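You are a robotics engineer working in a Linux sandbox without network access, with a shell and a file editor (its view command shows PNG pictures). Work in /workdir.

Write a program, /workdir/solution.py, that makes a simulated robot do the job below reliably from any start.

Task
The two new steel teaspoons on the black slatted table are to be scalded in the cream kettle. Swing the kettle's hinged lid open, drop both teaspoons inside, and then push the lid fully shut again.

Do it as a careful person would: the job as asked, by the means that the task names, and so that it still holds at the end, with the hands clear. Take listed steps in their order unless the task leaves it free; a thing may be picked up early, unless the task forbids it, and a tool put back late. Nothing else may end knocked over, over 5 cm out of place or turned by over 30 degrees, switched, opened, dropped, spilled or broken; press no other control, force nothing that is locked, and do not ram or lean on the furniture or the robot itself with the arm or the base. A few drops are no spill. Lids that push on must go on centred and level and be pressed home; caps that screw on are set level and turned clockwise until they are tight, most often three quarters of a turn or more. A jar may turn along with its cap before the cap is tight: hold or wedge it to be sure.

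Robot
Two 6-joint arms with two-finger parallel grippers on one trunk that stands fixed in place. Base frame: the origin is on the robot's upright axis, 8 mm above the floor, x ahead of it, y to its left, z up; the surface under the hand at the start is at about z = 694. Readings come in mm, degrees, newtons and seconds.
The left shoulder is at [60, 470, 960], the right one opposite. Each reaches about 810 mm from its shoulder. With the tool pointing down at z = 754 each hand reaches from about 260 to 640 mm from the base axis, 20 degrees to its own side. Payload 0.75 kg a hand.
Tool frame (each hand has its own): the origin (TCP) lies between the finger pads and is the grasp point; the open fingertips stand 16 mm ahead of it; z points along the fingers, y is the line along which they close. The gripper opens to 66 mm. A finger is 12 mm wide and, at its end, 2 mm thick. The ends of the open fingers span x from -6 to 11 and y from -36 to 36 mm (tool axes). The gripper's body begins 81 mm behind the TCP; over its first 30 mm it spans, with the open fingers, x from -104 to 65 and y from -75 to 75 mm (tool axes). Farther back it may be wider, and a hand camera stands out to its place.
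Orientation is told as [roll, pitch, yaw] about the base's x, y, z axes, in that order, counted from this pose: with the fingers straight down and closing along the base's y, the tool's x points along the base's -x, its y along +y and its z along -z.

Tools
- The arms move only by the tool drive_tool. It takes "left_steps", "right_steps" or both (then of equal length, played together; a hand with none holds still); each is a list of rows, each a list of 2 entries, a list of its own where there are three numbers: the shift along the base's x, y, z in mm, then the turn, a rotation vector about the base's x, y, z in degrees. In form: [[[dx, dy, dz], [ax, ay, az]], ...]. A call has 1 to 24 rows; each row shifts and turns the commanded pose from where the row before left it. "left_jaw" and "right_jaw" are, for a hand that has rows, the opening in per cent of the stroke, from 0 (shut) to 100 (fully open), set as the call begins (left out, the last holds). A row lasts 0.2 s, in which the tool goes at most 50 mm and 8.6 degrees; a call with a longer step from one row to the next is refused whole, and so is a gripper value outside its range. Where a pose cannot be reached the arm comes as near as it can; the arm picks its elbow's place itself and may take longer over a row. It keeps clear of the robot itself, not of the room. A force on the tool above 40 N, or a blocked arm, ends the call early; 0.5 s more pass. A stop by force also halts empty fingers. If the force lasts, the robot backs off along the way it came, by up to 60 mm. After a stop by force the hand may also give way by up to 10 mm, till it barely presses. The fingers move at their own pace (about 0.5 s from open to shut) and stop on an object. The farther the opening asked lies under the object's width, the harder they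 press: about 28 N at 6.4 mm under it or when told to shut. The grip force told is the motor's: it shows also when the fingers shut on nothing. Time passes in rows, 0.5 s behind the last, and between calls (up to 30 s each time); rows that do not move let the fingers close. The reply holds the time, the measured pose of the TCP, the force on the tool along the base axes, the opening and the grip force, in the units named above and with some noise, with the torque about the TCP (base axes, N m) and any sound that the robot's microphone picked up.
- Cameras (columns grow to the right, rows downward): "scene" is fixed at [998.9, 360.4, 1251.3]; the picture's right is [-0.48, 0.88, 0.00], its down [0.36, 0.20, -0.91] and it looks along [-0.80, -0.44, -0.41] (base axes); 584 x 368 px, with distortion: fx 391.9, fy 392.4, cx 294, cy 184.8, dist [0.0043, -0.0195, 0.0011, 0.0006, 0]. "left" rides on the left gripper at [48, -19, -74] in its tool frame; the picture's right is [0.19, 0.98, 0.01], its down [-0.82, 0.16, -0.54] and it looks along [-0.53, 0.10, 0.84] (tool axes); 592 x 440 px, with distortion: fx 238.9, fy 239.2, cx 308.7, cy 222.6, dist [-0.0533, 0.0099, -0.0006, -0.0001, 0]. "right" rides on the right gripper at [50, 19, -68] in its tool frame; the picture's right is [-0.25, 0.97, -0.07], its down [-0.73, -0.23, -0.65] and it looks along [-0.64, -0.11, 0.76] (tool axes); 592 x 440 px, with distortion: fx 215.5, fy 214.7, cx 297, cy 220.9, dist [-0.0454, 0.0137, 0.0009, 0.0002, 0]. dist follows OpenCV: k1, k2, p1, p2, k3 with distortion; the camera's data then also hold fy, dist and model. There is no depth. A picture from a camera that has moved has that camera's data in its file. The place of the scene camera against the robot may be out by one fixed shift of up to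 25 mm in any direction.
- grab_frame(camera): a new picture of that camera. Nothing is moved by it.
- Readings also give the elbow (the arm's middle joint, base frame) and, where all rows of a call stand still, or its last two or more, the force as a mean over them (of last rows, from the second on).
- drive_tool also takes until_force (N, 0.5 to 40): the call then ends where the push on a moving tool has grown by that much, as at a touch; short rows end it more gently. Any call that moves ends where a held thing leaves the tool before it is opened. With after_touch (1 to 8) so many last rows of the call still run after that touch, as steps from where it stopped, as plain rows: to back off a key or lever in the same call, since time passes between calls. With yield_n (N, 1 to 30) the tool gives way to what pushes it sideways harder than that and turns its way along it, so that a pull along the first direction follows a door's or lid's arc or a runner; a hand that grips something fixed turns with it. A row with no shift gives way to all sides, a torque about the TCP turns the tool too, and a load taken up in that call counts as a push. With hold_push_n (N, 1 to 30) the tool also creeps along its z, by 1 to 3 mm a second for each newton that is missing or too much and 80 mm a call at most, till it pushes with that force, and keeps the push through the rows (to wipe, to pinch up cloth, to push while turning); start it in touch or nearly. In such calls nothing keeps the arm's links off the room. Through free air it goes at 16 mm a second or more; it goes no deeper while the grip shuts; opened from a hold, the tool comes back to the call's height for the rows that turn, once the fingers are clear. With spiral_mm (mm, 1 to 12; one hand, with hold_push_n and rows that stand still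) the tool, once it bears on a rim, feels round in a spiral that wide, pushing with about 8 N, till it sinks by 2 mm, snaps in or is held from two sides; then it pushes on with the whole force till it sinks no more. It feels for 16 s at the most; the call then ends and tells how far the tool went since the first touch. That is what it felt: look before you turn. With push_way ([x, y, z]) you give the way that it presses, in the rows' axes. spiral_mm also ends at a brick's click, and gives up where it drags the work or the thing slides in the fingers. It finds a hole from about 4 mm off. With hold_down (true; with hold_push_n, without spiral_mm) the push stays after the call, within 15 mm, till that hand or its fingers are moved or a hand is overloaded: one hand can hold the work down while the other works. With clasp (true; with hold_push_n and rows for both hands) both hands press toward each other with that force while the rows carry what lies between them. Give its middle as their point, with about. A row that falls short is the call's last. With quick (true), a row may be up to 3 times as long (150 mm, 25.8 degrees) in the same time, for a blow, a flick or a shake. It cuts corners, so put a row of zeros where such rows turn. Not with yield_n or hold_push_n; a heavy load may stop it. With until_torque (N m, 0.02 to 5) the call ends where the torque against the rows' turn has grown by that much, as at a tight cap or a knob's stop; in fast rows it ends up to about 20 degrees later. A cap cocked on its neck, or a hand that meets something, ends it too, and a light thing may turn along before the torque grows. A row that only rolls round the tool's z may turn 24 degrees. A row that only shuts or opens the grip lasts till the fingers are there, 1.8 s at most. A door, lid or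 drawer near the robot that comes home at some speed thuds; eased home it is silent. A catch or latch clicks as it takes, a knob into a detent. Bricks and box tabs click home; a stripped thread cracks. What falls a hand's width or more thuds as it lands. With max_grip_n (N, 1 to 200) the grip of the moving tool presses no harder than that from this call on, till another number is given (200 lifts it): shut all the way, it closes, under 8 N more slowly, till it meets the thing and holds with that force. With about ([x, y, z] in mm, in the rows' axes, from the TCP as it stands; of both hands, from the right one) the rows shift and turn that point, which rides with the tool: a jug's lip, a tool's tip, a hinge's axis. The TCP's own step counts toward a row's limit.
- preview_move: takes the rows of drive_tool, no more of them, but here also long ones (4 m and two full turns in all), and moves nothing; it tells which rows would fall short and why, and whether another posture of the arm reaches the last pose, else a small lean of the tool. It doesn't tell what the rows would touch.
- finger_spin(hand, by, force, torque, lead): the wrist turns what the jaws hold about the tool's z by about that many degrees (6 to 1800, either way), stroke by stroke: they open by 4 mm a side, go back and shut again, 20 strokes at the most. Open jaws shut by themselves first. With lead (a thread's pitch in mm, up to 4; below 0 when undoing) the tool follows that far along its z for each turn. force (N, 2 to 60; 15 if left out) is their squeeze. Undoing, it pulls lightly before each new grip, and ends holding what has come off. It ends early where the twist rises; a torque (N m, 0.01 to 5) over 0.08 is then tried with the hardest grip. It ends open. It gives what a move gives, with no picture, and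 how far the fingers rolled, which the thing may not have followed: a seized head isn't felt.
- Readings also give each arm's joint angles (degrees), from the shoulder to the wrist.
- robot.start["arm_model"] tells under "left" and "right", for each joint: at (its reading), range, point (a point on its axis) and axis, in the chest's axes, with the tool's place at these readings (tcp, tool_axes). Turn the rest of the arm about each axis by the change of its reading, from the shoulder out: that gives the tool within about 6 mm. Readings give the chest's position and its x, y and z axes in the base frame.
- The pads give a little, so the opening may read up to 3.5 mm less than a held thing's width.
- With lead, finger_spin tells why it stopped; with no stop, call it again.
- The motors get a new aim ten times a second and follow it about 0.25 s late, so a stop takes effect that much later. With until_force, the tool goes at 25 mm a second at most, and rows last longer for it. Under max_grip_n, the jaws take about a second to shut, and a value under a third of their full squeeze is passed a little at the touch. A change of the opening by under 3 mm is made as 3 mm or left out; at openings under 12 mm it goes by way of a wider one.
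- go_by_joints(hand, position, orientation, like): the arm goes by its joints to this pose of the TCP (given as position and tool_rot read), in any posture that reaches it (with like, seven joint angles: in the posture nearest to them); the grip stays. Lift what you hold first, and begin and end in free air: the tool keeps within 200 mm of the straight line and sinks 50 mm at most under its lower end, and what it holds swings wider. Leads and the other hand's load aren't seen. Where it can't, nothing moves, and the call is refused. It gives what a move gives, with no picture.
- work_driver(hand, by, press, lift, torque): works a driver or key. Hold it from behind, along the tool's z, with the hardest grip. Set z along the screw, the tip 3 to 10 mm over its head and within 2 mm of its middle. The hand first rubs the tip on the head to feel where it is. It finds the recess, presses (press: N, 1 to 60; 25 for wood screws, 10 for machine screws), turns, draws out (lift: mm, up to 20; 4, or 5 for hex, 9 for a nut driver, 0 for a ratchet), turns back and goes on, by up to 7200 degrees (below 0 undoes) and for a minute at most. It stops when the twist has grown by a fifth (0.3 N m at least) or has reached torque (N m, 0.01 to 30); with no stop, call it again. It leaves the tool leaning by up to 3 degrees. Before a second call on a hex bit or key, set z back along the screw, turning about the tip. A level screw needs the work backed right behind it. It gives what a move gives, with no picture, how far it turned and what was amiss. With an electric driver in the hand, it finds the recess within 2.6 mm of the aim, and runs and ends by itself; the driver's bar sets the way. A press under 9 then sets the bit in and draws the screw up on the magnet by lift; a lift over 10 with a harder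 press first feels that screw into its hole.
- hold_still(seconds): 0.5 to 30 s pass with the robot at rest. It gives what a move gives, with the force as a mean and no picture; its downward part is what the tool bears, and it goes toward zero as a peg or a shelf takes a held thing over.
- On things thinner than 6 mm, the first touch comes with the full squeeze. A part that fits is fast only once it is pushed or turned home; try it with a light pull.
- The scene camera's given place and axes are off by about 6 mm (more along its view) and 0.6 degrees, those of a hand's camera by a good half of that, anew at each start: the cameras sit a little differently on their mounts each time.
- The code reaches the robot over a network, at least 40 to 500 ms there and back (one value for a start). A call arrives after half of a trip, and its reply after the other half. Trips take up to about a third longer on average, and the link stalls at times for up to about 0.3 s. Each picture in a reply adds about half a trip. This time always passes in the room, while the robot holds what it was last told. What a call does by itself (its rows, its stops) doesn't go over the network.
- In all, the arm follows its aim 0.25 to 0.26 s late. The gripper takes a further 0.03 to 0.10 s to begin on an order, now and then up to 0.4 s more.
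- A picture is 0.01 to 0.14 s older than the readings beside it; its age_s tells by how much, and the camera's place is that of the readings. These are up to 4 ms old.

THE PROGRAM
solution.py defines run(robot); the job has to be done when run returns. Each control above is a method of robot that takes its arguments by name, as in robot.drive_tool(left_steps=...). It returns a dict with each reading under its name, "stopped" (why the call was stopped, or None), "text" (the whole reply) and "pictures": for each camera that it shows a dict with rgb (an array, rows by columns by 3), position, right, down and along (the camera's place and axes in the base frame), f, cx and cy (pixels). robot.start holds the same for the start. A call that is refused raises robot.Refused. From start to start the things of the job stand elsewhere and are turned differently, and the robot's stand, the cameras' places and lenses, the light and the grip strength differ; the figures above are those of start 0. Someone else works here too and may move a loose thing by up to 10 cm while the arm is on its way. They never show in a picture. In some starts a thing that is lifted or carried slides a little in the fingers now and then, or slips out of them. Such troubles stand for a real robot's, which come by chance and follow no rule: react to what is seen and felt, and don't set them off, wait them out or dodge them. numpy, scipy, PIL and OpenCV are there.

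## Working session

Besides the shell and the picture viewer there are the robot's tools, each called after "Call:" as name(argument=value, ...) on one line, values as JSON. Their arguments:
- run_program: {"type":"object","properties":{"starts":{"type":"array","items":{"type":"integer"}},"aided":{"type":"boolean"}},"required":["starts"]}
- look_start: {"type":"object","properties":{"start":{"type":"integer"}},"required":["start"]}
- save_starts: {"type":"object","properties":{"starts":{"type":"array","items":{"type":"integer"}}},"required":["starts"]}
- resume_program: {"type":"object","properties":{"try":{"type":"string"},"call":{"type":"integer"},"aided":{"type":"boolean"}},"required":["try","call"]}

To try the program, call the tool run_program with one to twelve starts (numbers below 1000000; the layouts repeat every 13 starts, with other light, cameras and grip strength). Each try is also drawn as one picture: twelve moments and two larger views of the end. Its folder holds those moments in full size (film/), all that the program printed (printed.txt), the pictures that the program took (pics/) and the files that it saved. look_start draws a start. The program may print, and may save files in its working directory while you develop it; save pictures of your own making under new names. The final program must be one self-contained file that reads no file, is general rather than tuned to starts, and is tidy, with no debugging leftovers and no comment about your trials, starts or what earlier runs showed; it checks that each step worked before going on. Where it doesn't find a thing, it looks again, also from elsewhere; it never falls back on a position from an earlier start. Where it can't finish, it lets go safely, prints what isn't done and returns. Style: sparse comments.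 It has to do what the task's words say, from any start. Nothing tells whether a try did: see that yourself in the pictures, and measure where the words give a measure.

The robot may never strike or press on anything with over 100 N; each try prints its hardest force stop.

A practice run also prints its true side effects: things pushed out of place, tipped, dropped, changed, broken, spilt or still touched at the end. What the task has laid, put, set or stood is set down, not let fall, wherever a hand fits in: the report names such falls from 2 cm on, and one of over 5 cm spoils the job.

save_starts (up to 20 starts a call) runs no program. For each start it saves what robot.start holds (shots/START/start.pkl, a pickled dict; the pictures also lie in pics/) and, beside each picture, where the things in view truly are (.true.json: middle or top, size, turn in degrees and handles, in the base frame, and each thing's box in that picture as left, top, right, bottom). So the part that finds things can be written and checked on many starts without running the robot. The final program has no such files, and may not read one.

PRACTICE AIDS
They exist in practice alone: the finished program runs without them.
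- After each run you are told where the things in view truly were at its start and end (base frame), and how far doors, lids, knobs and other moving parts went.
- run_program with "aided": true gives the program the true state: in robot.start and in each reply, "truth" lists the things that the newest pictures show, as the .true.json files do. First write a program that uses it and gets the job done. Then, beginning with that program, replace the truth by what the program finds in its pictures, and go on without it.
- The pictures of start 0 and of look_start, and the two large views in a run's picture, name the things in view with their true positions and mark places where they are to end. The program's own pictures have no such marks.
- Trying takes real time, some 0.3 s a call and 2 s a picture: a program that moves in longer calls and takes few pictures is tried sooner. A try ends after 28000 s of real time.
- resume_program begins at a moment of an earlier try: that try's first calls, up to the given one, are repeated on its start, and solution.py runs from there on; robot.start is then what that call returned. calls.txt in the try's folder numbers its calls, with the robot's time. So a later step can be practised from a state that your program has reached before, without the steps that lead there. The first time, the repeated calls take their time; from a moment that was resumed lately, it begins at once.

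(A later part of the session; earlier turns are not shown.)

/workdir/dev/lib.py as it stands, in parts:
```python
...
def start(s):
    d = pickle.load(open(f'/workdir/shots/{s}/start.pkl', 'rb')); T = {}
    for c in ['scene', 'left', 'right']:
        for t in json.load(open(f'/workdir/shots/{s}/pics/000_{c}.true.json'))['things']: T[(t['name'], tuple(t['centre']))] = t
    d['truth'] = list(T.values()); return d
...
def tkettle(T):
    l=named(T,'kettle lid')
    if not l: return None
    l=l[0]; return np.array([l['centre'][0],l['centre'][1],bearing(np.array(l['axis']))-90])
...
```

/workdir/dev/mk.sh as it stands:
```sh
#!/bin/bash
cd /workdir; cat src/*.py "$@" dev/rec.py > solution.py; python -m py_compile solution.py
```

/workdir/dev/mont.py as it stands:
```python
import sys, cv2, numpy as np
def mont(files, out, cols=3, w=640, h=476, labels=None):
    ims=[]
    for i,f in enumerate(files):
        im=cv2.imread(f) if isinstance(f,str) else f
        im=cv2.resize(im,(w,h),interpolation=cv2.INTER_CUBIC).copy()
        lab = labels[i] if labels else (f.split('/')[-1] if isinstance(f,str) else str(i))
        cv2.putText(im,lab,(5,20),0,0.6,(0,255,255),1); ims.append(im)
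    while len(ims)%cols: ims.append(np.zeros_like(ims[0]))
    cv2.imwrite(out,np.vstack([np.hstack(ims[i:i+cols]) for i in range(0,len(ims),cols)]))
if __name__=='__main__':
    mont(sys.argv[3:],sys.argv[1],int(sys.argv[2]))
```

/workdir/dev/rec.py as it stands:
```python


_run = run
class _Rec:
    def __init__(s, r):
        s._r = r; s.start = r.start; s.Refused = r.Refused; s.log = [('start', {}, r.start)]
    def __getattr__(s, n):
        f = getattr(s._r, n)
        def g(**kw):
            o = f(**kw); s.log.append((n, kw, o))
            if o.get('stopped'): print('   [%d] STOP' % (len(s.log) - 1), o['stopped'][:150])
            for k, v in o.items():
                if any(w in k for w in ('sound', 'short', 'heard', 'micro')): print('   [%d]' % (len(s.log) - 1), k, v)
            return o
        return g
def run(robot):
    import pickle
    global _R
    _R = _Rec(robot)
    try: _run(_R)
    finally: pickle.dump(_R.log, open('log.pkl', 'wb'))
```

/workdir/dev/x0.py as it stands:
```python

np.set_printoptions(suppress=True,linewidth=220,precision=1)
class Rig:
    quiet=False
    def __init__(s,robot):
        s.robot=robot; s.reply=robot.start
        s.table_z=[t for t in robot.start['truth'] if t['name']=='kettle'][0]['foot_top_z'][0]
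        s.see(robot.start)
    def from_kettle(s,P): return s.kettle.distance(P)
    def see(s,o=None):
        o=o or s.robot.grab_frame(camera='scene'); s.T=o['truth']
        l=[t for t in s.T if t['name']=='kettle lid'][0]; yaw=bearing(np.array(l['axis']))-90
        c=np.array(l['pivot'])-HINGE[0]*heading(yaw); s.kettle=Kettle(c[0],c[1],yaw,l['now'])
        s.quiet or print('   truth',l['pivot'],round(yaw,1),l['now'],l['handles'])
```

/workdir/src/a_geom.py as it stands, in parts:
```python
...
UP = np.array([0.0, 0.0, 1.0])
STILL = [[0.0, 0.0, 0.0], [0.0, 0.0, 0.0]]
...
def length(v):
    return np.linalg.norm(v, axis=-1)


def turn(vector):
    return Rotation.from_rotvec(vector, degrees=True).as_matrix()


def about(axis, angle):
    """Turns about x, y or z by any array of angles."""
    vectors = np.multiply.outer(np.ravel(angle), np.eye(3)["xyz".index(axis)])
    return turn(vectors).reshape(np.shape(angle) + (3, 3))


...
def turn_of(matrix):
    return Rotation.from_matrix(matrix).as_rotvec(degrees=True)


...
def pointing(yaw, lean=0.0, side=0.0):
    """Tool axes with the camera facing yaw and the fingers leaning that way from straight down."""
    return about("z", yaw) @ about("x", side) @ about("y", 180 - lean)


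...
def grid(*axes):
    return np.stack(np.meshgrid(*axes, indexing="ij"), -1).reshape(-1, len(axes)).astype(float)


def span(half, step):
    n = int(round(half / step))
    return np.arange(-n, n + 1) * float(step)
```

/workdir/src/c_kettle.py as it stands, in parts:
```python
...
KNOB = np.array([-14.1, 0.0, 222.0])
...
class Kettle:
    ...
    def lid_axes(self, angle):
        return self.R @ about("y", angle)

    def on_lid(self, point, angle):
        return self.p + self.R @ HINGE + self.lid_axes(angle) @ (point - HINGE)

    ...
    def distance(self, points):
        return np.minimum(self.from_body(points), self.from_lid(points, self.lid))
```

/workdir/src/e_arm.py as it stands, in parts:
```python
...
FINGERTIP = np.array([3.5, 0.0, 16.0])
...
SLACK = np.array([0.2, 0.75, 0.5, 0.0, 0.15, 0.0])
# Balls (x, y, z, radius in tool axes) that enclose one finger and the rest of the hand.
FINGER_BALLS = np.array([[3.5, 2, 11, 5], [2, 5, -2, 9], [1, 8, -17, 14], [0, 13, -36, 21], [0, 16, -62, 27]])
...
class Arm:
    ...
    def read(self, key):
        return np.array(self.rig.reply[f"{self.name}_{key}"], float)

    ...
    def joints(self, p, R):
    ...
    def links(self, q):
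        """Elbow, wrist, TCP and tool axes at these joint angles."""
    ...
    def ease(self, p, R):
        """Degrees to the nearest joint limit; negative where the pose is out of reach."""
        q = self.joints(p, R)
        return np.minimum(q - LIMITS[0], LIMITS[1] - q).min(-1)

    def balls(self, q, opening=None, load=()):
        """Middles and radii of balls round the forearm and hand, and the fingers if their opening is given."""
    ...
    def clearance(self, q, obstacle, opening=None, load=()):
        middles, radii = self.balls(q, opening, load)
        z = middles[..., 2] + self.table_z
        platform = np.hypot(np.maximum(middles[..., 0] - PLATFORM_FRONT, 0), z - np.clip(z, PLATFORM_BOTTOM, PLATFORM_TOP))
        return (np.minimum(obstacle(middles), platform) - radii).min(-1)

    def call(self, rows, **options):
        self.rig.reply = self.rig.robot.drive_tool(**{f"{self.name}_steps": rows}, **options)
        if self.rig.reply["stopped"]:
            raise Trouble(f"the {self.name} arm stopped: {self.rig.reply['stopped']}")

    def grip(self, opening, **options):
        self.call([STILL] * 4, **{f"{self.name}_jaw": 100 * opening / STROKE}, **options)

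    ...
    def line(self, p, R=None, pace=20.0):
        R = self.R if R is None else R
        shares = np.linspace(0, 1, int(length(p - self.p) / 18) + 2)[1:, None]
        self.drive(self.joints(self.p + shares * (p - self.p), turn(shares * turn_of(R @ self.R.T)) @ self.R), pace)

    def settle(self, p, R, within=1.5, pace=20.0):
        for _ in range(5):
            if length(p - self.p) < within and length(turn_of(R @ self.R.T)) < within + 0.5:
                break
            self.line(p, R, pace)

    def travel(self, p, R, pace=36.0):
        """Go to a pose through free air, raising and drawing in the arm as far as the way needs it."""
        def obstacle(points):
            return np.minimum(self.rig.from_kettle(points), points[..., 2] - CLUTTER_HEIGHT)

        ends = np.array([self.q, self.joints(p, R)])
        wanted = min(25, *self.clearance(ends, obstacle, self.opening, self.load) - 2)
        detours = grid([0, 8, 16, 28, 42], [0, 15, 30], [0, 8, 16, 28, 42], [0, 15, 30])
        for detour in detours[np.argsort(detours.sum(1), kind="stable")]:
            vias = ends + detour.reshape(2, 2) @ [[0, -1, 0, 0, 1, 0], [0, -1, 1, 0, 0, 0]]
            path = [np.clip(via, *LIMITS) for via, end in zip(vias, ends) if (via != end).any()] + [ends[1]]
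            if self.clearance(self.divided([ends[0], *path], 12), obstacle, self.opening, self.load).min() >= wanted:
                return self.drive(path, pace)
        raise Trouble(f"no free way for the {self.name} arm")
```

```bash
cd /workdir && python - <<'E'
s=open('src/a_geom.py').read()
s=s.replace('''    vectors = np.multiply.outer(np.ravel(angle), np.eye(3)["xyz".index(axis)])
    return turn(vectors).reshape(np.shape(angle) + (3, 3))
''','''    cross = np.cross(np.eye(3), np.eye(3)["xyz".index(axis)])
    a = np.radians(angle)[..., None, None]
    return np.eye(3) + np.sin(a) * cross + (1 - np.cos(a)) * (cross @ cross)
''')
open('src/a_geom.py','w').write(s)
s=open('src/e_arm.py').read()
s=s.replace('''# Balls (x''','''# Degrees that a joint gives per N m.
GIVE = np.array([0.5, 0.33, 0.2, 1.0, 0.5, 1.0])
# Balls (x''')
s=s.replace('''    def travel(self''','''    def strain(self, force, anchor):
        """Pull upward by that many newtons more, keeping the tool from wandering sideways off anchor."""
        levers = np.degrees(self.links(self.q + np.eye(6))[2] - self.p)[:, 2] / 1000
        p, R = self.links(self.q + force * levers * GIVE)[2:]
        shift = p - self.p + np.clip(anchor - self.p, -3, 3) * [1, 1, 0]
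        self.call([[(shift / 2).tolist(), (turn_of(R @ self.R.T) / 2).tolist()]] * 2 + [STILL] * 2)
        self.lead = np.sign(force * levers) * SLACK

    def travel(self''')
s=s.replace("self.rig.from_kettle(points), points","self.rig.from_things(points, self), points")
open('src/e_arm.py','w').write(s)
s=open('dev/x0.py').read()
s=s.replace("def from_kettle(s,P): return s.kettle.distance(P)","""def from_things(s,P,a):
        o=[b for b in s.arms if b is not a][0]
        return np.minimum(s.kettle.distance(P),from_balls(P,*o.balls(o.q,o.opening)))""").replace("        s.see(robot.start)","        s.see(robot.start); s.arms=[Arm(s,'left'),Arm(s,'right')]")
open('dev/x0.py','w').write(s)
E
cat > src/f_plan.py <<'E'


# Choosing poses

KNOB_IN_TOOL = np.array([3.5, 0.0, 8.0])
HANDLE_IN_TOOL = np.array([3.5, 0.0, 3.0])
HANDLE = np.array([84.0, 0.0, 178.0])
SPOUT = np.array([-66.0, 0.0, 196.0])
LID_OPEN = 82.0


def shortfall(value, wanted):
    """A cost that starts below the wanted margin and forbids a negative one."""
    return np.where(value < 0, np.inf, (np.maximum(wanted - value, 0) / wanted) ** 2)


def from_balls(points, middles, radii):
    return (length(points[..., None, :] - middles) - radii).min(-1)


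def pose_cost(arm, p, R, obstacle, opening=None, load=()):
    cost = shortfall(arm.ease(p, R), 15)
    ok = np.isfinite(cost)
    cost[ok] += shortfall(arm.clearance(arm.joints(p[ok], R[ok]), obstacle, opening, load) - 5, 20)
    return cost


def knob_pose(kettle, hold, angle):
    """The tool on the knob. A hold is its turn on the knob and its lean against the shut and the open lid."""
    twist, lean_shut, lean_open = np.transpose(hold)
    R = kettle.lid_axes(angle) @ pointing(twist, lean_shut + (lean_open - lean_shut) * angle / LID_OPEN)
    return kettle.on_lid(KNOB, angle) - R @ KNOB_IN_TOOL, R


def knob_holds(arm, kettle):
    leans = span(70, 10)
    holds = grid(np.arange(-180, 180, 15), span(60, 10), leans)
    cost = np.sin(np.radians(holds[:, 0])) ** 2 * (0.2 + np.abs(holds[:, 2] - holds[:, 1]) / 150)
    cost += 0.6 * (holds[:, 1] / 60) ** 2 + 0.5 * (holds[:, 2] / 70) ** 4
    for angle, back in ((0, 0), (0, 50), (25, 0), (55, 0), (LID_OPEN, 0), (LID_OPEN, 25)):
        ok = np.isfinite(cost)
        p, R = knob_pose(kettle, holds[ok], angle)
        cost[ok] += pose_cost(arm, p - back * R[..., 2], R, Kettle(*kettle.p[:2], kettle.yaw, angle).distance)
    best = cost.reshape(-1, len(leans)).argmin(1) + np.arange(0, len(cost), len(leans))
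    best = best[np.argsort(cost[best])]
    return cost[best], holds[best]


def handle_poses(kettle):
    roll, flip, lean = grid(span(60, 10), [0, 180], span(60, 10)).T
    R = kettle.R @ about("x", roll) @ pointing(flip, lean)
    return kettle.p + kettle.R @ HANDLE - R @ HANDLE_IN_TOOL, R


def spout_poses(kettle):
    yaw, lean, spin = grid(np.arange(-180, 180, 15), np.arange(10, 61, 10), [0, 90, 180, 270]).T
    R = pointing(yaw, lean) @ about("z", spin)
    return kettle.p + kettle.R @ SPOUT - R @ FINGERTIP, R


def plan_opening(arms, kettle, kinds=(False, True)):
    """Which arm swings the lid and how, and how the other one holds the kettle down."""
    best = (np.inf,)
    for holder, puller in (arms, arms[::-1]):
        holds = None
        for by_handle in kinds:
            p, R = (handle_poses if by_handle else spout_poses)(kettle)
            ready = p - 45 * R[..., 2] if by_handle else p + 30 * UP
            cost = pose_cost(holder, p, R, kettle.distance) + pose_cost(holder, ready, R, kettle.distance)
            cost += 0.3 * (1 + R[:, 2, 2])
            if cost.min() >= best[0]:
                continue
            holds = holds or knob_holds(puller, kettle)
            q = holder.joints(np.stack([p, ready], 1), R[:, None])
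            for hold_cost, hold in zip(*holds):
                ok = np.flatnonzero(hold_cost + cost < best[0])
                if not len(ok):
                    break
                poses = [knob_pose(kettle, hold, angle) for angle in (0, 20)]
                poses.append((poses[0][0] - 50 * poses[0][1][:, 2], poses[0][1]))
                middles, radii = puller.balls(np.array([puller.joints(*pose) for pose in poses]), 40)
                room = holder.clearance(q[ok], lambda points: from_balls(points, np.vstack(middles), np.tile(radii, 3)), 50 * by_handle)
                total = hold_cost + cost[ok] + shortfall(room.min(1) - 5, 30)
                i = ok[total.argmin()]
                if total.min() < best[0]:
                    best = total.min(), puller, hold, holder, by_handle, R[i]
    return best
E
cat > dev/t11.py <<'E'
from lib import *
import time
class O: pass
d=start(0); rig=O(); rig.robot=O(); rig.robot.start=d; rig.reply=d; rig.table_z=702
A=Arm(rig,'left'),Arm(rig,'right')
def f(b): return '%.2f %s %s %s %.0f'%(b[0],b[1].name,b[2],'handle' if b[4] else 'spout',np.degrees(np.arccos(-b[5][2,2]))) if len(b)>1 else '-'
for s in range(13):
    k=tkettle(start(s)['truth']); t=time.time()
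    print(s,k,*[f(plan_opening(A,Kettle(k[0]+dx,k[1],k[2]),kk))+' |' for dx,kk in ((0,[False]),(0,[True]),(70,[False,True]))],round(time.time()-t,1))
E
cd dev && python t11.py
```

```text
0 [ 456.   -113.   -236.78] 0.84 left [-180.   50.  -40.] spout 30 | 0.34 right [150. -10. -50.] handle 41 | 0.45 right [-60.  20.  40.] handle 41 | 0.2
1 [ 367.   -168.     31.46] 1.36 left [ 75. -50. -50.] spout 30 | 1.03 left [-90.  50.  50.] handle 61 | 3.62 left [-75.  60.  70.] spout 50 | 0.5
2 [ 501.   -285.     74.85] - | - | - | 0.0
3 [ 485.   -35.  -103.9] 0.22 right [  0. -30.  10.] spout 40 | - | 0.37 right [-15. -40.   0.] spout 40 | 0.1
4 [ 496.   -257.   -262.52] - | 2.00 right [-30.  10.  50.] handle 71 | - | 0.1
5 [488. -12. -90.] 0.27 right [-15. -30. -10.] spout 40 | - | 0.56 right [-15. -50. -10.] spout 40 | 0.1
6 [ 437.   -203.    -13.34] 0.82 right [30.  0. 60.] spout 60 | - | 2.84 right [-90. -30. -70.] spout 60 | 0.2
7 [ 401.    -64.   -199.89] 0.30 left [-15. -30.   0.] spout 40 | 0.22 right [ 15. -10.   0.] handle 62 | 0.37 right [-60.  30.  30.] handle 36 | 0.8
8 [ 544.    -94.   -118.11] 0.38 right [  0. -30.  10.] spout 50 | - | - | 0.1
9 [ 354.   -170.    -17.53] 0.33 right [30.  0. 40.] spout 60 | - | 0.58 right [ 30. -10.  60.] spout 50 | 0.3
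10 [ 450.   -201.     82.52] - | 0.71 right [-45.  10.  60.] handle 48 | 1.79 right [ 90. -20. -60.] handle 66 | 0.1
11 [ 418.   -245.   -176.57] - | - | - | 0.0
12 [ 409.   -189.    -89.43] 0.17 right [  0. -10.   0.] spout 60 | - | 0.17 right [  0. -10.   0.] spout 60 | 0.3
```

```bash
cd /workdir && cat > dev/x3.py <<'E'
def run(robot):
    try: go(robot)
    except Trouble as e: print('TROUBLE',e)
def go(robot):
    Rig.quiet=True; rig=Rig(robot)
    def park(b): b.travel(np.array([330,540*b.side,420.]),pointing(75*b.side,20))
    for b in rig.arms: park(b)
    rig.see(); k=rig.kettle; c,a,h,L,handle,RL=plan_opening(rig.arms,k); print(round(c,2),a.name,h,handle)
    def hp(): k=rig.kettle; return k.p+k.R@(HANDLE if handle else SPOUT)-RL@(HANDLE_IN_TOOL if handle else FINGERTIP)
    off=-45*RL[:,2] if handle else 30*UP
    L.grip(56 if handle else 0); L.travel(hp()+off,RL); rig.see()
    if length(rig.kettle.p-k.p)>10: return print('moved')
    pL=hp(); L.settle(pL+off*.6,RL,3); L.settle(pL+(0 if handle else 2)*UP,RL)
    if handle: L.grip(0)
    p,R=knob_pose(k,h,0); a.travel(p-50*R[:,2],R); a.grip(45)
    def kk(): rig.see(); return '%s %.1f lid %.1f'%(rig.kettle.p-k.p,rig.kettle.yaw-k.yaw,rig.kettle.lid)
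    print('held',kk()); p,R=knob_pose(rig.kettle,h,0)
    a.settle(p-25*R[:,2],R,3); a.settle(p,R); a.grip(0)
    p0,l0=a.p,L.p
    def rep(tag): print(tag,'R',a.p-p0,a.read('wrist_force').round(),a.opening,'L',L.p-l0,L.read('wrist_force').round())
    for i in range(8):
        L.strain(-4,l0)
        if L.read('wrist_force')[2]>16: break
    rep('press %d grip %.0f'%(i,a.read('finger_force')))
    for i in range(16):
        a.strain(3,p0)
        if i>2: rep('pull')
        if a.p[2]-p0[2]>9: break
        if L.read('wrist_force')[2]<max(15,-a.read('wrist_force')[2]-2): L.strain(-3,l0)
    print(kk())
    if rig.kettle.lid>2:
        a.line(*knob_pose(rig.kettle,h,15))
        if handle: L.grip(56)
        L.line(pL+off,RL); print('let go',kk()); park(L); k2=rig.kettle
        for ang in (25,35,45,55,65,75,82,85): a.line(*knob_pose(k2,h,ang),5)
        print('open',kk())
        for ang in (78,74,70,66):
            a.settle(*knob_pose(k2,h,ang),2); print(ang,kk(),end=' -> '); a.grip(45); robot.hold_still(seconds=2); print(kk())
            if rig.kettle.lid<30: break
            a.grip(0)
    a.grip(45); a.line(a.p-25*a.R[:,2])
E
dev/mk.sh dev/x0.py dev/x3.py
```

```text
(no output)
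```

Call:
run_program(starts=[12,0,10,5,9,1], aided=true)

```text
start 12: the program ran to its end; ended at 58 s after 36 calls; force stops 1, the hardest at 40 N; side effects: kettle is still touched; kettle lid is still touched; picture: runs/009_start12/film.png
truly, at the start (base frame, mm): kettle lid middle [409.0, -189.0, 903.0], turned to -0.0 degrees (shut 0.0, open 82.0); teaspoon middle [392.0, 54.0, 712.0], turned -32.0 degrees; kettle middle [409.0, -217.0, 802.0], turned -89.0 degrees; teaspoon middle [353.0, 176.0, 712.0], turned 26.0 degrees; kettle switch middle [313.0, -242.0, 726.0], turned to -0.0 degrees (shut 0.0, open 14.0); paper cup middle [375.0, -591.0, 761.0], turned -105.0 degrees; burnt milk pan middle [605.0, -540.0, 754.0], turned -43.0 degrees
truly, at the end (base frame, mm): kettle lid middle [411.0, -188.0, 904.0], turned to 0.1 degrees (shut 0.0, open 82.0); teaspoon middle [392.0, 54.0, 712.0], turned -32.0 degrees; kettle middle [411.0, -216.0, 803.0], turned -89.0 degrees; teaspoon middle [353.0, 176.0, 712.0], turned 26.0 degrees; kettle switch middle [315.0, -242.0, 727.0], turned to 0.0 degrees (shut 0.0, open 14.0); sauce ladle sleeve middle [635.0, 104.0, 711.0]; oil dish middle [681.0, -260.0, 727.0], turned -75.0 degrees; flat brush sleeve middle [709.0, 34.0, 712.0]; burnt milk pan middle [605.0, -540.0, 754.0], turned -43.0 degrees
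truly, parts that move: kettle lid turns from 0 (shut) to 82 (open) degrees: -0 at the start, -0 to 0.1 on the way, 0.1 at the end; kettle switch turns from 0 (shut) to 14 (open) degrees: -0 at the start, -0 to -0 on the way, 0 at the end
0.17 right [  0. -10.   0.] False
held [0. 0. 0.] 0.0 lid -0.0
press 2 grip 33 R [ 0.1 -0.1 -0.1] [-5. -6.  0.] 22.7 L [ 0.4  0.  -0.1] [-4.  5. 19.]
pull R [0.3 0.  0.1] [-14. -12. -15.] 22.7 L [ 0.4  0.1 -0.1] [-3.  4. 19.]
pull R [0.3 0.1 0.2] [ -4.  -5. -14.] 22.7 L [ 0.4  0.1 -0.1] [-4.  4. 20.]
pull R [0.3 0.1 0.2] [ -6.  -7. -18.] 22.7 L [ 0.4  0.2 -0.1] [-4.  5. 19.]
pull R [0.6 0.6 0.1] [ -8.  -7. -19.] 22.7 L [ 0.8  0.3 -0.2] [-4.  5. 19.]
pull R [1.1 1.2 0.6] [  4.   1. -17.] 22.7 L [ 1.   0.6 -0.2] [-3.  5. 20.]
pull R [1.2 1.3 0.7] [  3.   1. -21.] 22.7 L [ 1.   0.6 -0.2] [-3.  6. 20.]
pull R [1.3 1.4 0.8] [ 12.   9. -22.] 22.7 L [ 1.1  0.7 -0.2] [-3.  5. 20.]
pull R [1.9 1.8 0.8] [ 26.  17. -17.] 22.7 L [ 1.6  0.7 -0.4] [ 6. -2. 25.]
   [36] STOP stopped in row 4 (right hand): the force on the tool passed its limit at 40 N (the readings are from after the stop); the commanded pose is now the me
TROUBLE the right arm stopped: stopped in row 4 (right hand): the force on the tool passed its limit at 40 N (the readings are from after the stop); the commanded pose is now the measured one

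start 0: the program ran to its end; ended at 92 s after 63 calls; force stops 0; side effects: none; picture: runs/009_start0/film.png
truly, at the start (base frame, mm): kettle lid middle [456.0, -113.0, 893.0], turned to -0.0 degrees (shut 0.0, open 82.0); teaspoon middle [457.0, 121.0, 701.0], turned 3.0 degrees; kettle middle [441.0, -90.0, 792.0], turned 123.0 degrees; teaspoon middle [329.0, 269.0, 701.0], turned 35.0 degrees; kettle switch middle [509.0, -17.0, 716.0], turned to -0.0 degrees (shut 0.0, open 14.0)
truly, at the end (base frame, mm): kettle lid middle [459.0, -104.0, 896.0], turned to 2.9 degrees (shut 0.0, open 82.0); teaspoon middle [457.0, 121.0, 701.0], turned 3.0 degrees; kettle middle [443.0, -81.0, 792.0], turned 127.0 degrees; teaspoon middle [329.0, 269.0, 701.0], turned 35.0 degrees; kettle switch middle [505.0, -4.0, 716.0], turned to 0.0 degrees (shut 0.0, open 14.0); sauce ladle sleeve middle [622.0, 222.0, 701.0]
truly, parts that move: kettle lid turns from 0 (shut) to 82 (open) degrees: -0 at the start, -0 to 82 on the way, 2.9 at the end; kettle switch turns from 0 (shut) to 14 (open) degrees: -0 at the start, -0 to -0 on the way, 0 at the end
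0.34 right [150. -10. -50.] True
held [-1.  0.  0.] 0.0 lid -0.0
press 4 grip 28 R [ 0.1  0.7 -0.1] [-7. -4.  0.] 22.3 L [-0.8  0.2 -1. ] [ 3. -1. 20.]
pull R [0.2 2.6 4.9] [ -8.  -5. -10.] 22.8 L [-0.2  0.5 -1.2] [ 2. -2. 21.]
pull R [0.3 4.3 9.4] [10. 12. -4.] 22.8 L [ 0.2  0.5 -1. ] [ 2. -3. 20.]
[0.7 2.5 0. ] 0.8 lid 7.0
let go [2.7 0.5 0. ] 0.8 lid 19.8
open [3.2 9.2 0. ] 3.7 lid 82.0
78 [ 3.2 10.2  0. ] 3.7 lid 76.1 -> [ 3.2 10.2  0. ] 3.7 lid 76.0
74 [ 2.2 10.2  0. ] 3.7 lid 71.5 -> [ 2.2 10.2  0. ] 3.7 lid 2.9

start 10: the program ran to its end; ended at 55 s after 32 calls; force stops 1, the hardest at 40 N; side effects: kettle lid is still touched; kettle is still touched; picture: runs/009_start10/film.png
truly, at the start (base frame, mm): kettle lid middle [450.0, -201.0, 891.0], turned to -0.0 degrees (shut 0.0, open 82.0); teaspoon middle [370.0, 98.0, 699.0], turned 104.0 degrees; kettle middle [454.0, -174.0, 790.0], turned 82.0 degrees; teaspoon middle [421.0, 276.0, 699.0], turned -101.0 degrees; kettle switch middle [553.0, -163.0, 714.0], turned to -0.0 degrees (shut 0.0, open 14.0)
truly, at the end (base frame, mm): kettle lid middle [451.0, -198.0, 893.0], turned to 0.0 degrees (shut 0.0, open 82.0); teaspoon middle [370.0, 98.0, 699.0], turned 104.0 degrees; kettle middle [454.0, -174.0, 791.0], turned 82.0 degrees; teaspoon middle [421.0, 276.0, 699.0], turned -101.0 degrees; kettle switch middle [552.0, -165.0, 714.0], turned to 0.0 degrees (shut 0.0, open 14.0); sauce ladle sleeve middle [701.0, 104.0, 699.0]; oil dish middle [773.0, -221.0, 715.0], turned -115.0 degrees; flat brush sleeve middle [775.0, 33.0, 700.0]; burnt milk pan middle [690.0, -485.0, 741.0], turned -93.0 degrees
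truly, parts that move: kettle lid turns from 0 (shut) to 82 (open) degrees: -0 at the start, -0 to 0.1 on the way, 0 at the end; kettle switch turns from 0 (shut) to 14 (open) degrees: -0 at the start, -0 to -0 on the way, 0 at the end
0.75 right [-45.  10.  60.] True
held [0. 1. 0.] 0.0 lid -0.0
press 2 grip 33 R [ 0.1 -0.4  0.1] [-4. -4.  0.] 22.8 L [ 0.  -0.6 -0.3] [-1.  2. 19.]
pull R [0.1 2.  1.5] [ -5.  -1. -10.] 22.8 L [ 1.9  1.3 -4. ] [-10.  10.  16.]
pull R [0.4 3.2 2.3] [ -7.  -2. -20.] 22.8 L [ 3.1  2.  -4.1] [-9. 11. 16.]
pull R [0.6 3.6 2.9] [ 10.  11. -13.] 22.8 L [ 3.5  1.8 -4.4] [-5. 10. 22.]
pull R [1.5 3.4 3.2] [ 17.  15. -16.] 22.8 L [ 3.5  1.8 -4.4] [-5. 10. 21.]
pull R [1.5 3.3 3.2] [ 25.  24. -16.] 22.8 L [ 3.5  1.8 -4.5] [-4.  9. 20.]
   [32] STOP stopped in row 3 (right hand): the force on the tool passed its limit at 40 N (the readings are from after the stop); the commanded pose is now the me
TROUBLE the right arm stopped: stopped in row 3 (right hand): the force on the tool passed its limit at 40 N (the readings are from after the stop); the commanded pose is now the measured one

start 5: the program ran to its end; ended at 13 s after 6 calls; force stops 0; side effects: kettle lid is still touched; picture: runs/009_start5/film.png
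truly, at the start (base frame, mm): kettle lid middle [488.0, -12.0, 904.0], turned to -0.0 degrees (shut 0.0, open 82.0); teaspoon middle [318.0, 114.0, 712.0], turned -79.0 degrees; kettle middle [488.0, -40.0, 803.0], turned -90.0 degrees; teaspoon middle [382.0, 246.0, 712.0], turned -74.0 degrees; paper cup middle [488.0, -570.0, 761.0], turned -87.0 degrees; kettle switch middle [391.0, -64.0, 727.0], turned to -0.0 degrees (shut 0.0, open 14.0)
truly, at the end (base frame, mm): kettle lid middle [493.0, 33.0, 907.0], turned to -0.0 degrees (shut 0.0, open 82.0); teaspoon middle [318.0, 114.0, 712.0], turned -79.0 degrees; kettle middle [491.0, 10.0, 805.0], turned -92.0 degrees; teaspoon middle [382.0, 246.0, 712.0], turned -74.0 degrees; kettle switch middle [394.0, -7.0, 728.0], turned to 0.0 degrees (shut 0.0, open 14.0); sauce ladle sleeve middle [601.0, 193.0, 712.0]; flat brush sleeve middle [684.0, 134.0, 713.0]; laundry brush middle [777.0, 201.0, 741.0], turned 9.0 degrees; laundry brush sleeve middle [775.0, 201.0, 721.0]; paper cup middle [488.0, -570.0, 761.0], turned -87.0 degrees; oil dish middle [768.0, -172.0, 728.0], turned -120.0 degrees; ladle sleeve middle [797.0, 268.0, 714.0]
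truly, parts that move: kettle lid turns from 0 (shut) to 82 (open) degrees: -0 at the start, -0 to -0 on the way, -0 at the end; kettle switch turns from 0 (shut) to 14 (open) degrees: -0 at the start, -0 to -0 on the way, 0 at the end
0.29 right [-15. -30. -10.] False
moved

start 9: the program ran to its end; ended at 121 s after 72 calls; force stops 0; side effects: none; picture: runs/009_start9/film.png
truly, at the start (base frame, mm): kettle lid middle [354.0, -170.0, 902.0], turned to -0.0 degrees (shut 0.0, open 82.0); teaspoon middle [399.0, 3.0, 711.0], turned 18.0 degrees; kettle middle [380.0, -179.0, 802.0], turned -18.0 degrees; teaspoon middle [376.0, 108.0, 711.0], turned -37.0 degrees; kettle switch middle [374.0, -278.0, 726.0], turned to -0.0 degrees (shut 0.0, open 14.0)
truly, at the end (base frame, mm): kettle lid middle [353.0, -173.0, 905.0], turned to 2.8 degrees (shut 0.0, open 82.0); teaspoon middle [399.0, 3.0, 711.0], turned 18.0 degrees; kettle middle [380.0, -181.0, 802.0], turned -16.0 degrees; teaspoon middle [376.0, 108.0, 711.0], turned -37.0 degrees; kettle switch middle [376.0, -280.0, 726.0], turned to 0.0 degrees (shut 0.0, open 14.0); oil dish middle [677.0, -342.0, 727.0], turned -117.0 degrees; sauce ladle sleeve middle [655.0, 44.0, 711.0]
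truly, parts that move: kettle lid turns from 0 (shut) to 82 (open) degrees: -0 at the start, -0 to 82 on the way, 2.8 at the end; kettle switch turns from 0 (shut) to 14 (open) degrees: -0 at the start, -0 to -0 on the way, 0 at the end
0.33 right [30.  0. 40.] False
held [0. 0. 0.] 0.0 lid -0.0
press 2 grip 33 R [-0.3  1.  -0.2] [ 2.  7. -0.] 22.4 L [ 0.2  0.4 -1.8] [-2.  8. 19.]
pull R [2.1 0.  7.7] [  1.   3. -11.] 22.4 L [ 0.2  0.3 -1.7] [-3.  8. 18.]
pull R [ 3.1 -0.8 11.4] [  7.   6. -10.] 22.7 L [ 0.1  0.3 -1.7] [-2.  9. 19.]
[-1. -1.  0.] 0.0 lid 9.4
let go [-2.8 -2.5  0. ] -0.5 lid 22.9
open [ 2. -7.  0.] 0.0 lid 82.0
78 [-1.2 -5.7  0. ] 0.7 lid 77.7 -> [-2.4 -5.3  0. ] 1.3 lid 81.8
74 [-3.2 -3.7  0. ] 0.7 lid 76.4 -> [-2.2 -3.7  0. ] 0.7 lid 79.4
70 [-0.5 -2.8  0. ] 1.8 lid 74.3 -> [-0.5 -2.8  0. ] 1.8 lid 2.8

start 1: the program ran to its end; ended at 48 s after 31 calls; force stops 1, the hardest at 40 N; side effects: kettle lid is still touched; kettle is still touched; picture: runs/009_start1/film.png
truly, at the start (base frame, mm): kettle lid middle [367.0, -168.0, 904.0], turned to -0.0 degrees (shut 0.0, open 82.0); teaspoon middle [359.0, 71.0, 712.0], turned -68.0 degrees; kettle middle [391.0, -154.0, 803.0], turned 32.0 degrees; teaspoon middle [365.0, 280.0, 712.0], turned -1.0 degrees; kettle switch middle [462.0, -223.0, 727.0], turned to -0.0 degrees (shut 0.0, open 14.0)
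truly, at the end (base frame, mm): kettle lid middle [367.0, -167.0, 905.0], turned to 0.0 degrees (shut 0.0, open 82.0); teaspoon middle [359.0, 71.0, 712.0], turned -68.0 degrees; kettle middle [390.0, -154.0, 803.0], turned 31.0 degrees; teaspoon middle [365.0, 280.0, 712.0], turned -1.0 degrees; kettle switch middle [460.0, -224.0, 727.0], turned to 0.0 degrees (shut 0.0, open 14.0); sauce ladle sleeve middle [613.0, 173.0, 712.0]; flat brush sleeve middle [697.0, 114.0, 713.0]; burnt milk pan middle [725.0, -452.0, 754.0], turned -73.0 degrees
truly, parts that move: kettle lid turns from 0 (shut) to 82 (open) degrees: -0 at the start, -0 to 0.1 on the way, 0 at the end; kettle switch turns from 0 (shut) to 14 (open) degrees: -0 at the start, -0 to -0 on the way, 0 at the end
1.04 left [-90.  50.  50.] True
held [1. 0. 0.] 0.0 lid -0.0
press 1 grip 32 R [-0.1  0.   0. ] [ 3. -3.  0.] 22.9 L [0. 0. 0.] [16.  7. 19.]
   [31] STOP stopped in row 3 (left hand): the force on the tool passed its limit at 40 N (the readings are from after the stop); the commanded pose is now the mea
TROUBLE the left arm stopped: stopped in row 3 (left hand): the force on the tool passed its limit at 40 N (the readings are from after the stop); the commanded pose is now the measured one
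```

View /workdir/runs/009_start5/film.png

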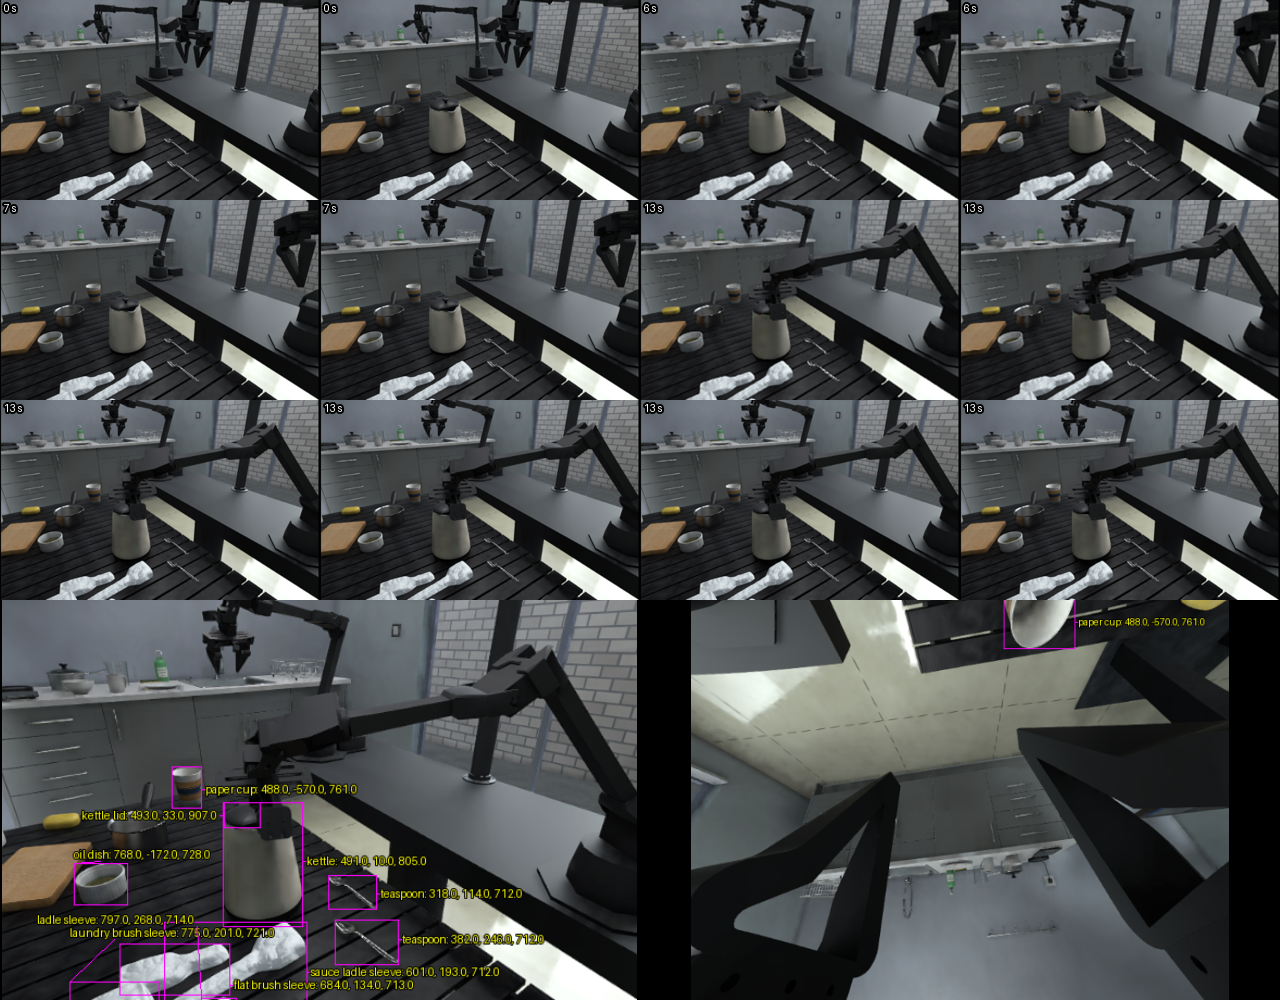

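```bash
cd /workdir/dev && python -c "
from lib import *
for run in ('005_start6','005_start11','005_start3','005_start9','009_start5'):
    log=pickle.load(open(f'/workdir/runs/{run}/log.pkl','rb')); print(run); last=None; prev=None
    for i,(n,kw,o) in enumerate(log):
        if 'left_position' in o: last=o
        if 'truth' in o and (n!='drive_tool'):
            T=[(t['name'][0],t['centre'][:2]) for t in o['truth'] if t['name'] in('kettle lid','teaspoon')]
            if i==0 or i>12 or run[2]=='9': print(' ',i,last['time_s'],np.round(last['left_position']),np.round(last['right_position']),T)
"
```

```text
005_start6
  0 0.0 [ 284.   60. 1114.] [ 334. -328. 1132.] [('k', [437.0, -203.0]), ('t', [435.0, -49.0]), ('t', [437.0, 118.0])]
  14 14.5 [ 333.  543. 1123.] [ 331. -539. 1120.] [('k', [437.0, -203.0]), ('t', [435.0, -49.0]), ('t', [437.0, 118.0])]
  15 14.5 [ 333.  543. 1123.] [ 331. -539. 1120.] [('k', [437.0, -203.0]), ('t', [435.0, -49.0]), ('t', [437.0, 118.0])]
  17 18.5 [ 333.  543. 1123.] [ 384. -241. 1078.] [('k', [437.0, -203.0]), ('t', [435.0, -49.0]), ('t', [437.0, 118.0])]
  19 19.8 [ 333.  543. 1123.] [ 420. -216. 1020.] [('k', [437.0, -203.0]), ('t', [435.0, -49.0]), ('t', [437.0, 118.0])]
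  21 21.1 [ 333.  543. 1123.] [ 439. -201.  980.] [('k', [437.0, -203.0]), ('t', [435.0, -49.0]), ('t', [437.0, 118.0])]
  25 29.8 [ 375.  233. 1042.] [ 332. -542. 1130.] [('k', [506.0, -198.0]), ('t', [435.0, -49.0]), ('t', [437.0, 118.0])]
  27 32.9 [400. 267. 984.] [ 332. -542. 1130.] [('k', [506.0, -198.0]), ('t', [435.0, -49.0]), ('t', [437.0, 118.0])]
  30 37.2 [424. 131. 847.] [ 332. -542. 1130.] [('k', [506.0, -198.0]), ('t', [435.0, -49.0]), ('t', [437.0, 118.0])]
  32 38.7 [425. 130. 771.] [ 332. -542. 1130.] [('k', [506.0, -198.0]), ('t', [435.0, -49.0]), ('t', [437.0, 118.0])]
005_start11
  0 0.0 [ 396.  470. 1112.] [ 317. -360. 1115.] [('k', [418.0, -245.0]), ('t', [388.0, 4.0]), ('t', [508.0, 23.0])]
  14 15.5 [ 332.  539. 1117.] [ 331. -541. 1118.] [('k', [418.0, -245.0]), ('t', [388.0, 4.0]), ('t', [508.0, 23.0])]
  15 15.5 [ 332.  539. 1117.] [ 331. -541. 1118.] [('k', [418.0, -245.0]), ('t', [388.0, 4.0]), ('t', [508.0, 23.0])]
  17 19.4 [ 332.  539. 1117.] [ 363. -278. 1080.] [('k', [418.0, -245.0]), ('t', [388.0, 4.0]), ('t', [508.0, 23.0])]
  19 20.8 [ 332.  539. 1117.] [ 401. -254. 1022.] [('k', [418.0, -245.0]), ('t', [388.0, 4.0]), ('t', [508.0, 23.0])]
  21 22.2 [ 332.  539. 1117.] [ 420. -244.  973.] [('k', [460.0, -247.0]), ('t', [388.0, 4.0]), ('t', [508.0, 23.0])]
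  25 30.7 [ 376.  232. 1040.] [ 336. -542. 1127.] [('k', [475.0, -247.0]), ('t', [388.0, 4.0]), ('t', [508.0, 23.0])]
  27 33.9 [402. 268. 982.] [ 336. -542. 1127.] [('k', [475.0, -247.0]), ('t', [388.0, 4.0]), ('t', [508.0, 23.0])]
  30 39.8 [406.  -5. 847.] [ 336. -542. 1127.] [('k', [475.0, -247.0]), ('t', [388.0, 4.0]), ('t', [508.0, 23.0])]
  32 41.4 [405.  -2. 766.] [ 336. -542. 1127.] [('k', [475.0, -247.0]), ('t', [388.0, 4.0]), ('t', [508.0, 23.0])]
005_start3
  0 0.0 [ 268.  112. 1087.] [ 348. -695. 1074.] [('k', [485.0, -35.0]), ('t', [382.0, 187.0]), ('t', [306.0, 234.0])]
  14 18.4 [ 332.  542. 1122.] [ 333. -538. 1120.] [('k', [485.0, -35.0]), ('t', [382.0, 187.0]), ('t', [306.0, 234.0])]
  15 18.4 [ 332.  542. 1122.] [ 333. -538. 1120.] [('k', [485.0, -35.0]), ('t', [382.0, 187.0]), ('t', [306.0, 234.0])]
  17 23.5 [ 332.  542. 1122.] [ 440.  -81. 1073.] [('k', [485.0, -35.0]), ('t', [382.0, 187.0]), ('t', [306.0, 234.0])]
  19 25.3 [ 332.  542. 1122.] [ 471.  -49. 1018.] [('k', [485.0, -35.0]), ('t', [382.0, 187.0]), ('t', [306.0, 234.0])]
  21 27.1 [ 332.  542. 1122.] [483. -37. 964.] [('k', [485.0, -35.0]), ('t', [382.0, 187.0]), ('t', [306.0, 234.0])]
  25 36.8 [ 376.  233. 1037.] [ 332. -539. 1139.] [('k', [485.0, -35.0]), ('t', [382.0, 187.0]), ('t', [306.0, 234.0])]
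  27 40.5 [401. 266. 975.] [ 332. -539. 1139.] [('k', [485.0, -35.0]), ('t', [382.0, 187.0]), ('t', [306.0, 234.0])]
  30 44.9 [372. 201. 839.] [ 332. -539. 1139.] [('k', [485.0, -35.0]), ('t', [382.0, 187.0]), ('t', [306.0, 234.0])]
  32 47.0 [371. 202. 766.] [ 332. -539. 1139.] [('k', [485.0, -35.0]), ('t', [392.0, 97.0]), ('t', [306.0, 234.0])]
  36 53.7 [303. 253. 845.] [ 332. -539. 1139.] [('k', [485.0, -35.0]), ('t', [392.0, 97.0]), ('t', [306.0, 234.0])]
  38 55.7 [304. 254. 765.] [ 332. -539. 1139.] [('k', [485.0, -35.0]), ('t', [392.0, 97.0]), ('t', [306.0, 234.0])]
005_start9
  0 0.0 [ 282.   70. 1085.] [ 329. -259. 1087.] [('k', [354.0, -170.0]), ('t', [399.0, 3.0]), ('t', [376.0, 108.0])]
  14 19.1 [ 333.  541. 1123.] [ 332. -538. 1118.] [('k', [354.0, -170.0]), ('t', [399.0, 3.0]), ('t', [376.0, 108.0])]
  15 19.1 [ 333.  541. 1123.] [ 332. -538. 1118.] [('k', [354.0, -170.0]), ('t', [399.0, 3.0]), ('t', [376.0, 108.0])]
  17 24.6 [ 333.  541. 1123.] [ 308. -217. 1076.] [('k', [354.0, -170.0]), ('t', [399.0, 3.0]), ('t', [376.0, 108.0])]
  19 26.7 [ 333.  541. 1123.] [ 341. -184. 1014.] [('k', [354.0, -170.0]), ('t', [399.0, 3.0]), ('t', [376.0, 108.0])]
  21 28.7 [ 333.  541. 1123.] [ 354. -170.  967.] [('k', [354.0, -170.0]), ('t', [399.0, 3.0]), ('t', [376.0, 108.0])]
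  25 38.7 [ 376.  232. 1035.] [ 333. -540. 1126.] [('k', [354.0, -170.0]), ('t', [399.0, 3.0]), ('t', [376.0, 108.0])]
  27 42.5 [401. 267. 976.] [ 333. -540. 1126.] [('k', [354.0, -170.0]), ('t', [399.0, 3.0]), ('t', [376.0, 108.0])]
  30 47.8 [360. 118. 839.] [ 333. -540. 1126.] [('k', [354.0, -170.0]), ('t', [399.0, 3.0]), ('t', [376.0, 108.0])]
  32 50.1 [360. 121. 764.] [ 333. -540. 1126.] [('k', [354.0, -170.0]), ('t', [399.0, 3.0]), ('t', [398.0, 178.0])]
009_start5
  0 0.0 [ 309.  173. 1086.] [ 349. -693. 1073.] [('k', [488.0, -12.0]), ('t', [318.0, 114.0]), ('t', [382.0, 246.0])]
  3 6.4 [ 330.  539. 1126.] [ 331. -539. 1126.] [('k', [488.0, -12.0]), ('t', [318.0, 114.0]), ('t', [382.0, 246.0])]
  6 12.6 [491.  73. 935.] [ 331. -538. 1126.] [('k', [492.0, 33.0]), ('t', [318.0, 114.0]), ('t', [382.0, 246.0])]
```

```bash
cd /workdir/dev && cat > t12.py <<'E'
from lib import *
class O: pass
for run in ('006_start12','006_start0','007_start1','008_start5','008_start7','008_start12','009_start12','009_start9','009_start0'):
  log=pickle.load(open(f'/workdir/runs/{run}/log.pkl','rb'))
  for h in ('right',):
    d=log[0][2]; rig=O(); rig.robot=O(); rig.robot.start=d; rig.reply=d; rig.table_z=0; a=Arm(rig,h); p,R=a.p,a.R; A=[];F=[];Q=[];E=[]
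    for n,kw,o in log:
        if h+'_steps' not in kw: continue
        if o['stopped']: break
        for d,w in kw[h+'_steps']: p=p+d; R=turn(w)@R
        rig.reply=o; q=a.q; P,RR=a.links(q+np.eye(6)*.01)[2:]
        J=(P-a.p)/1000/np.radians(.01)
        e=a.joints(p,R)-q; A.append(-np.linalg.pinv(J)*e); F.append(a.read('wrist_force')); Q.append(q); E.append(e)
    m=np.abs(np.diff(Q,axis=0)).max(1)<8; dA=np.diff(A,axis=0)[m].reshape(-1,6)[:,:5]; dF=np.diff(F,axis=0)[m].ravel()
    K=np.linalg.lstsq(dA,dF,rcond=None)[0]; print(run,h,m.sum(),K,'Nm/deg; res',(dA@K-dF).std().round(2),'of',dF.std().round(2))
    if run=='009_start12': print(np.hstack([E,F])[-14:])
E
python t12.py
```

```text
006_start12 right 27 [-1.45  2.98  8.47  3.35  2.54] Nm/deg; res 4.73 of 8.15
006_start0 right 50 [ 5.29  3.12 12.93 12.48 11.29] Nm/deg; res 7.44 of 10.18
007_start1 right 144 [ 1.65  2.35 12.24  0.28  7.41] Nm/deg; res 2.98 of 6.03
008_start5 right 22 [-1.25  1.91 14.21 13.87 11.13] Nm/deg; res 7.22 of 11.28
008_start7 right 36 [ 1.62  4.04 14.78  0.04  8.03] Nm/deg; res 4.81 of 6.86
008_start12 right 20 [1.83 2.57 7.85 0.25 5.29] Nm/deg; res 2.81 of 4.58
009_start12 right 19 [ 3.03  3.71 12.81  3.98 14.09] Nm/deg; res 3.78 of 6.68
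[[ -0.69   0.18  -0.25   1.34  -1.    -1.24 -12.3   -7.4   -2.3 ]
 [ -0.44   0.1   -0.18   1.21  -1.02  -0.95 -12.3   -9.2   -2.7 ]
 [ -0.48   0.09  -0.15   1.37  -1.    -1.07  -5.8   -5.3    0.3 ]
 [ -0.48  -0.39  -0.26   1.55  -1.12  -1.12 -14.6   -9.9   -8.4 ]
 [ -0.46  -1.07  -0.03   1.66  -1.69  -1.13 -18.4  -12.2   -9.5 ]
 [ -0.45  -1.53  -0.18   1.75  -1.74  -1.12 -13.2  -11.6  -11.1 ]
 [ -0.45  -1.94  -0.4    1.89  -1.68  -1.15 -14.1  -12.5  -14.7 ]
 [ -0.44  -2.39  -0.52   1.98  -1.76  -1.14  -4.4   -5.4  -13.6 ]
 [ -0.42  -2.84  -0.67   2.07  -1.81  -1.13  -5.8   -7.2  -18.  ]
 [ -0.42  -3.32  -0.81   2.11  -1.73  -1.01  -7.6   -6.9  -19.3 ]
 [ -0.43  -3.81  -0.83   2.12  -1.63  -0.81   4.2    1.   -16.6 ]
 [ -0.48  -4.5   -0.6    2.23  -1.81  -0.89   3.     1.   -21.3 ]
 [ -0.49  -5.18  -0.41   2.23  -1.94  -0.78  12.     9.1  -22.1 ]
 [ -0.52  -5.93  -0.13   2.31  -1.98  -0.83  26.    17.2  -17.4 ]]
009_start9 right 40 [ 5.92  3.26 15.87  2.58  7.59] Nm/deg; res 3.91 of 8.13
009_start0 right 28 [ 7.45  3.19 15.56  1.28  8.39] Nm/deg; res 7.63 of 10.86
```

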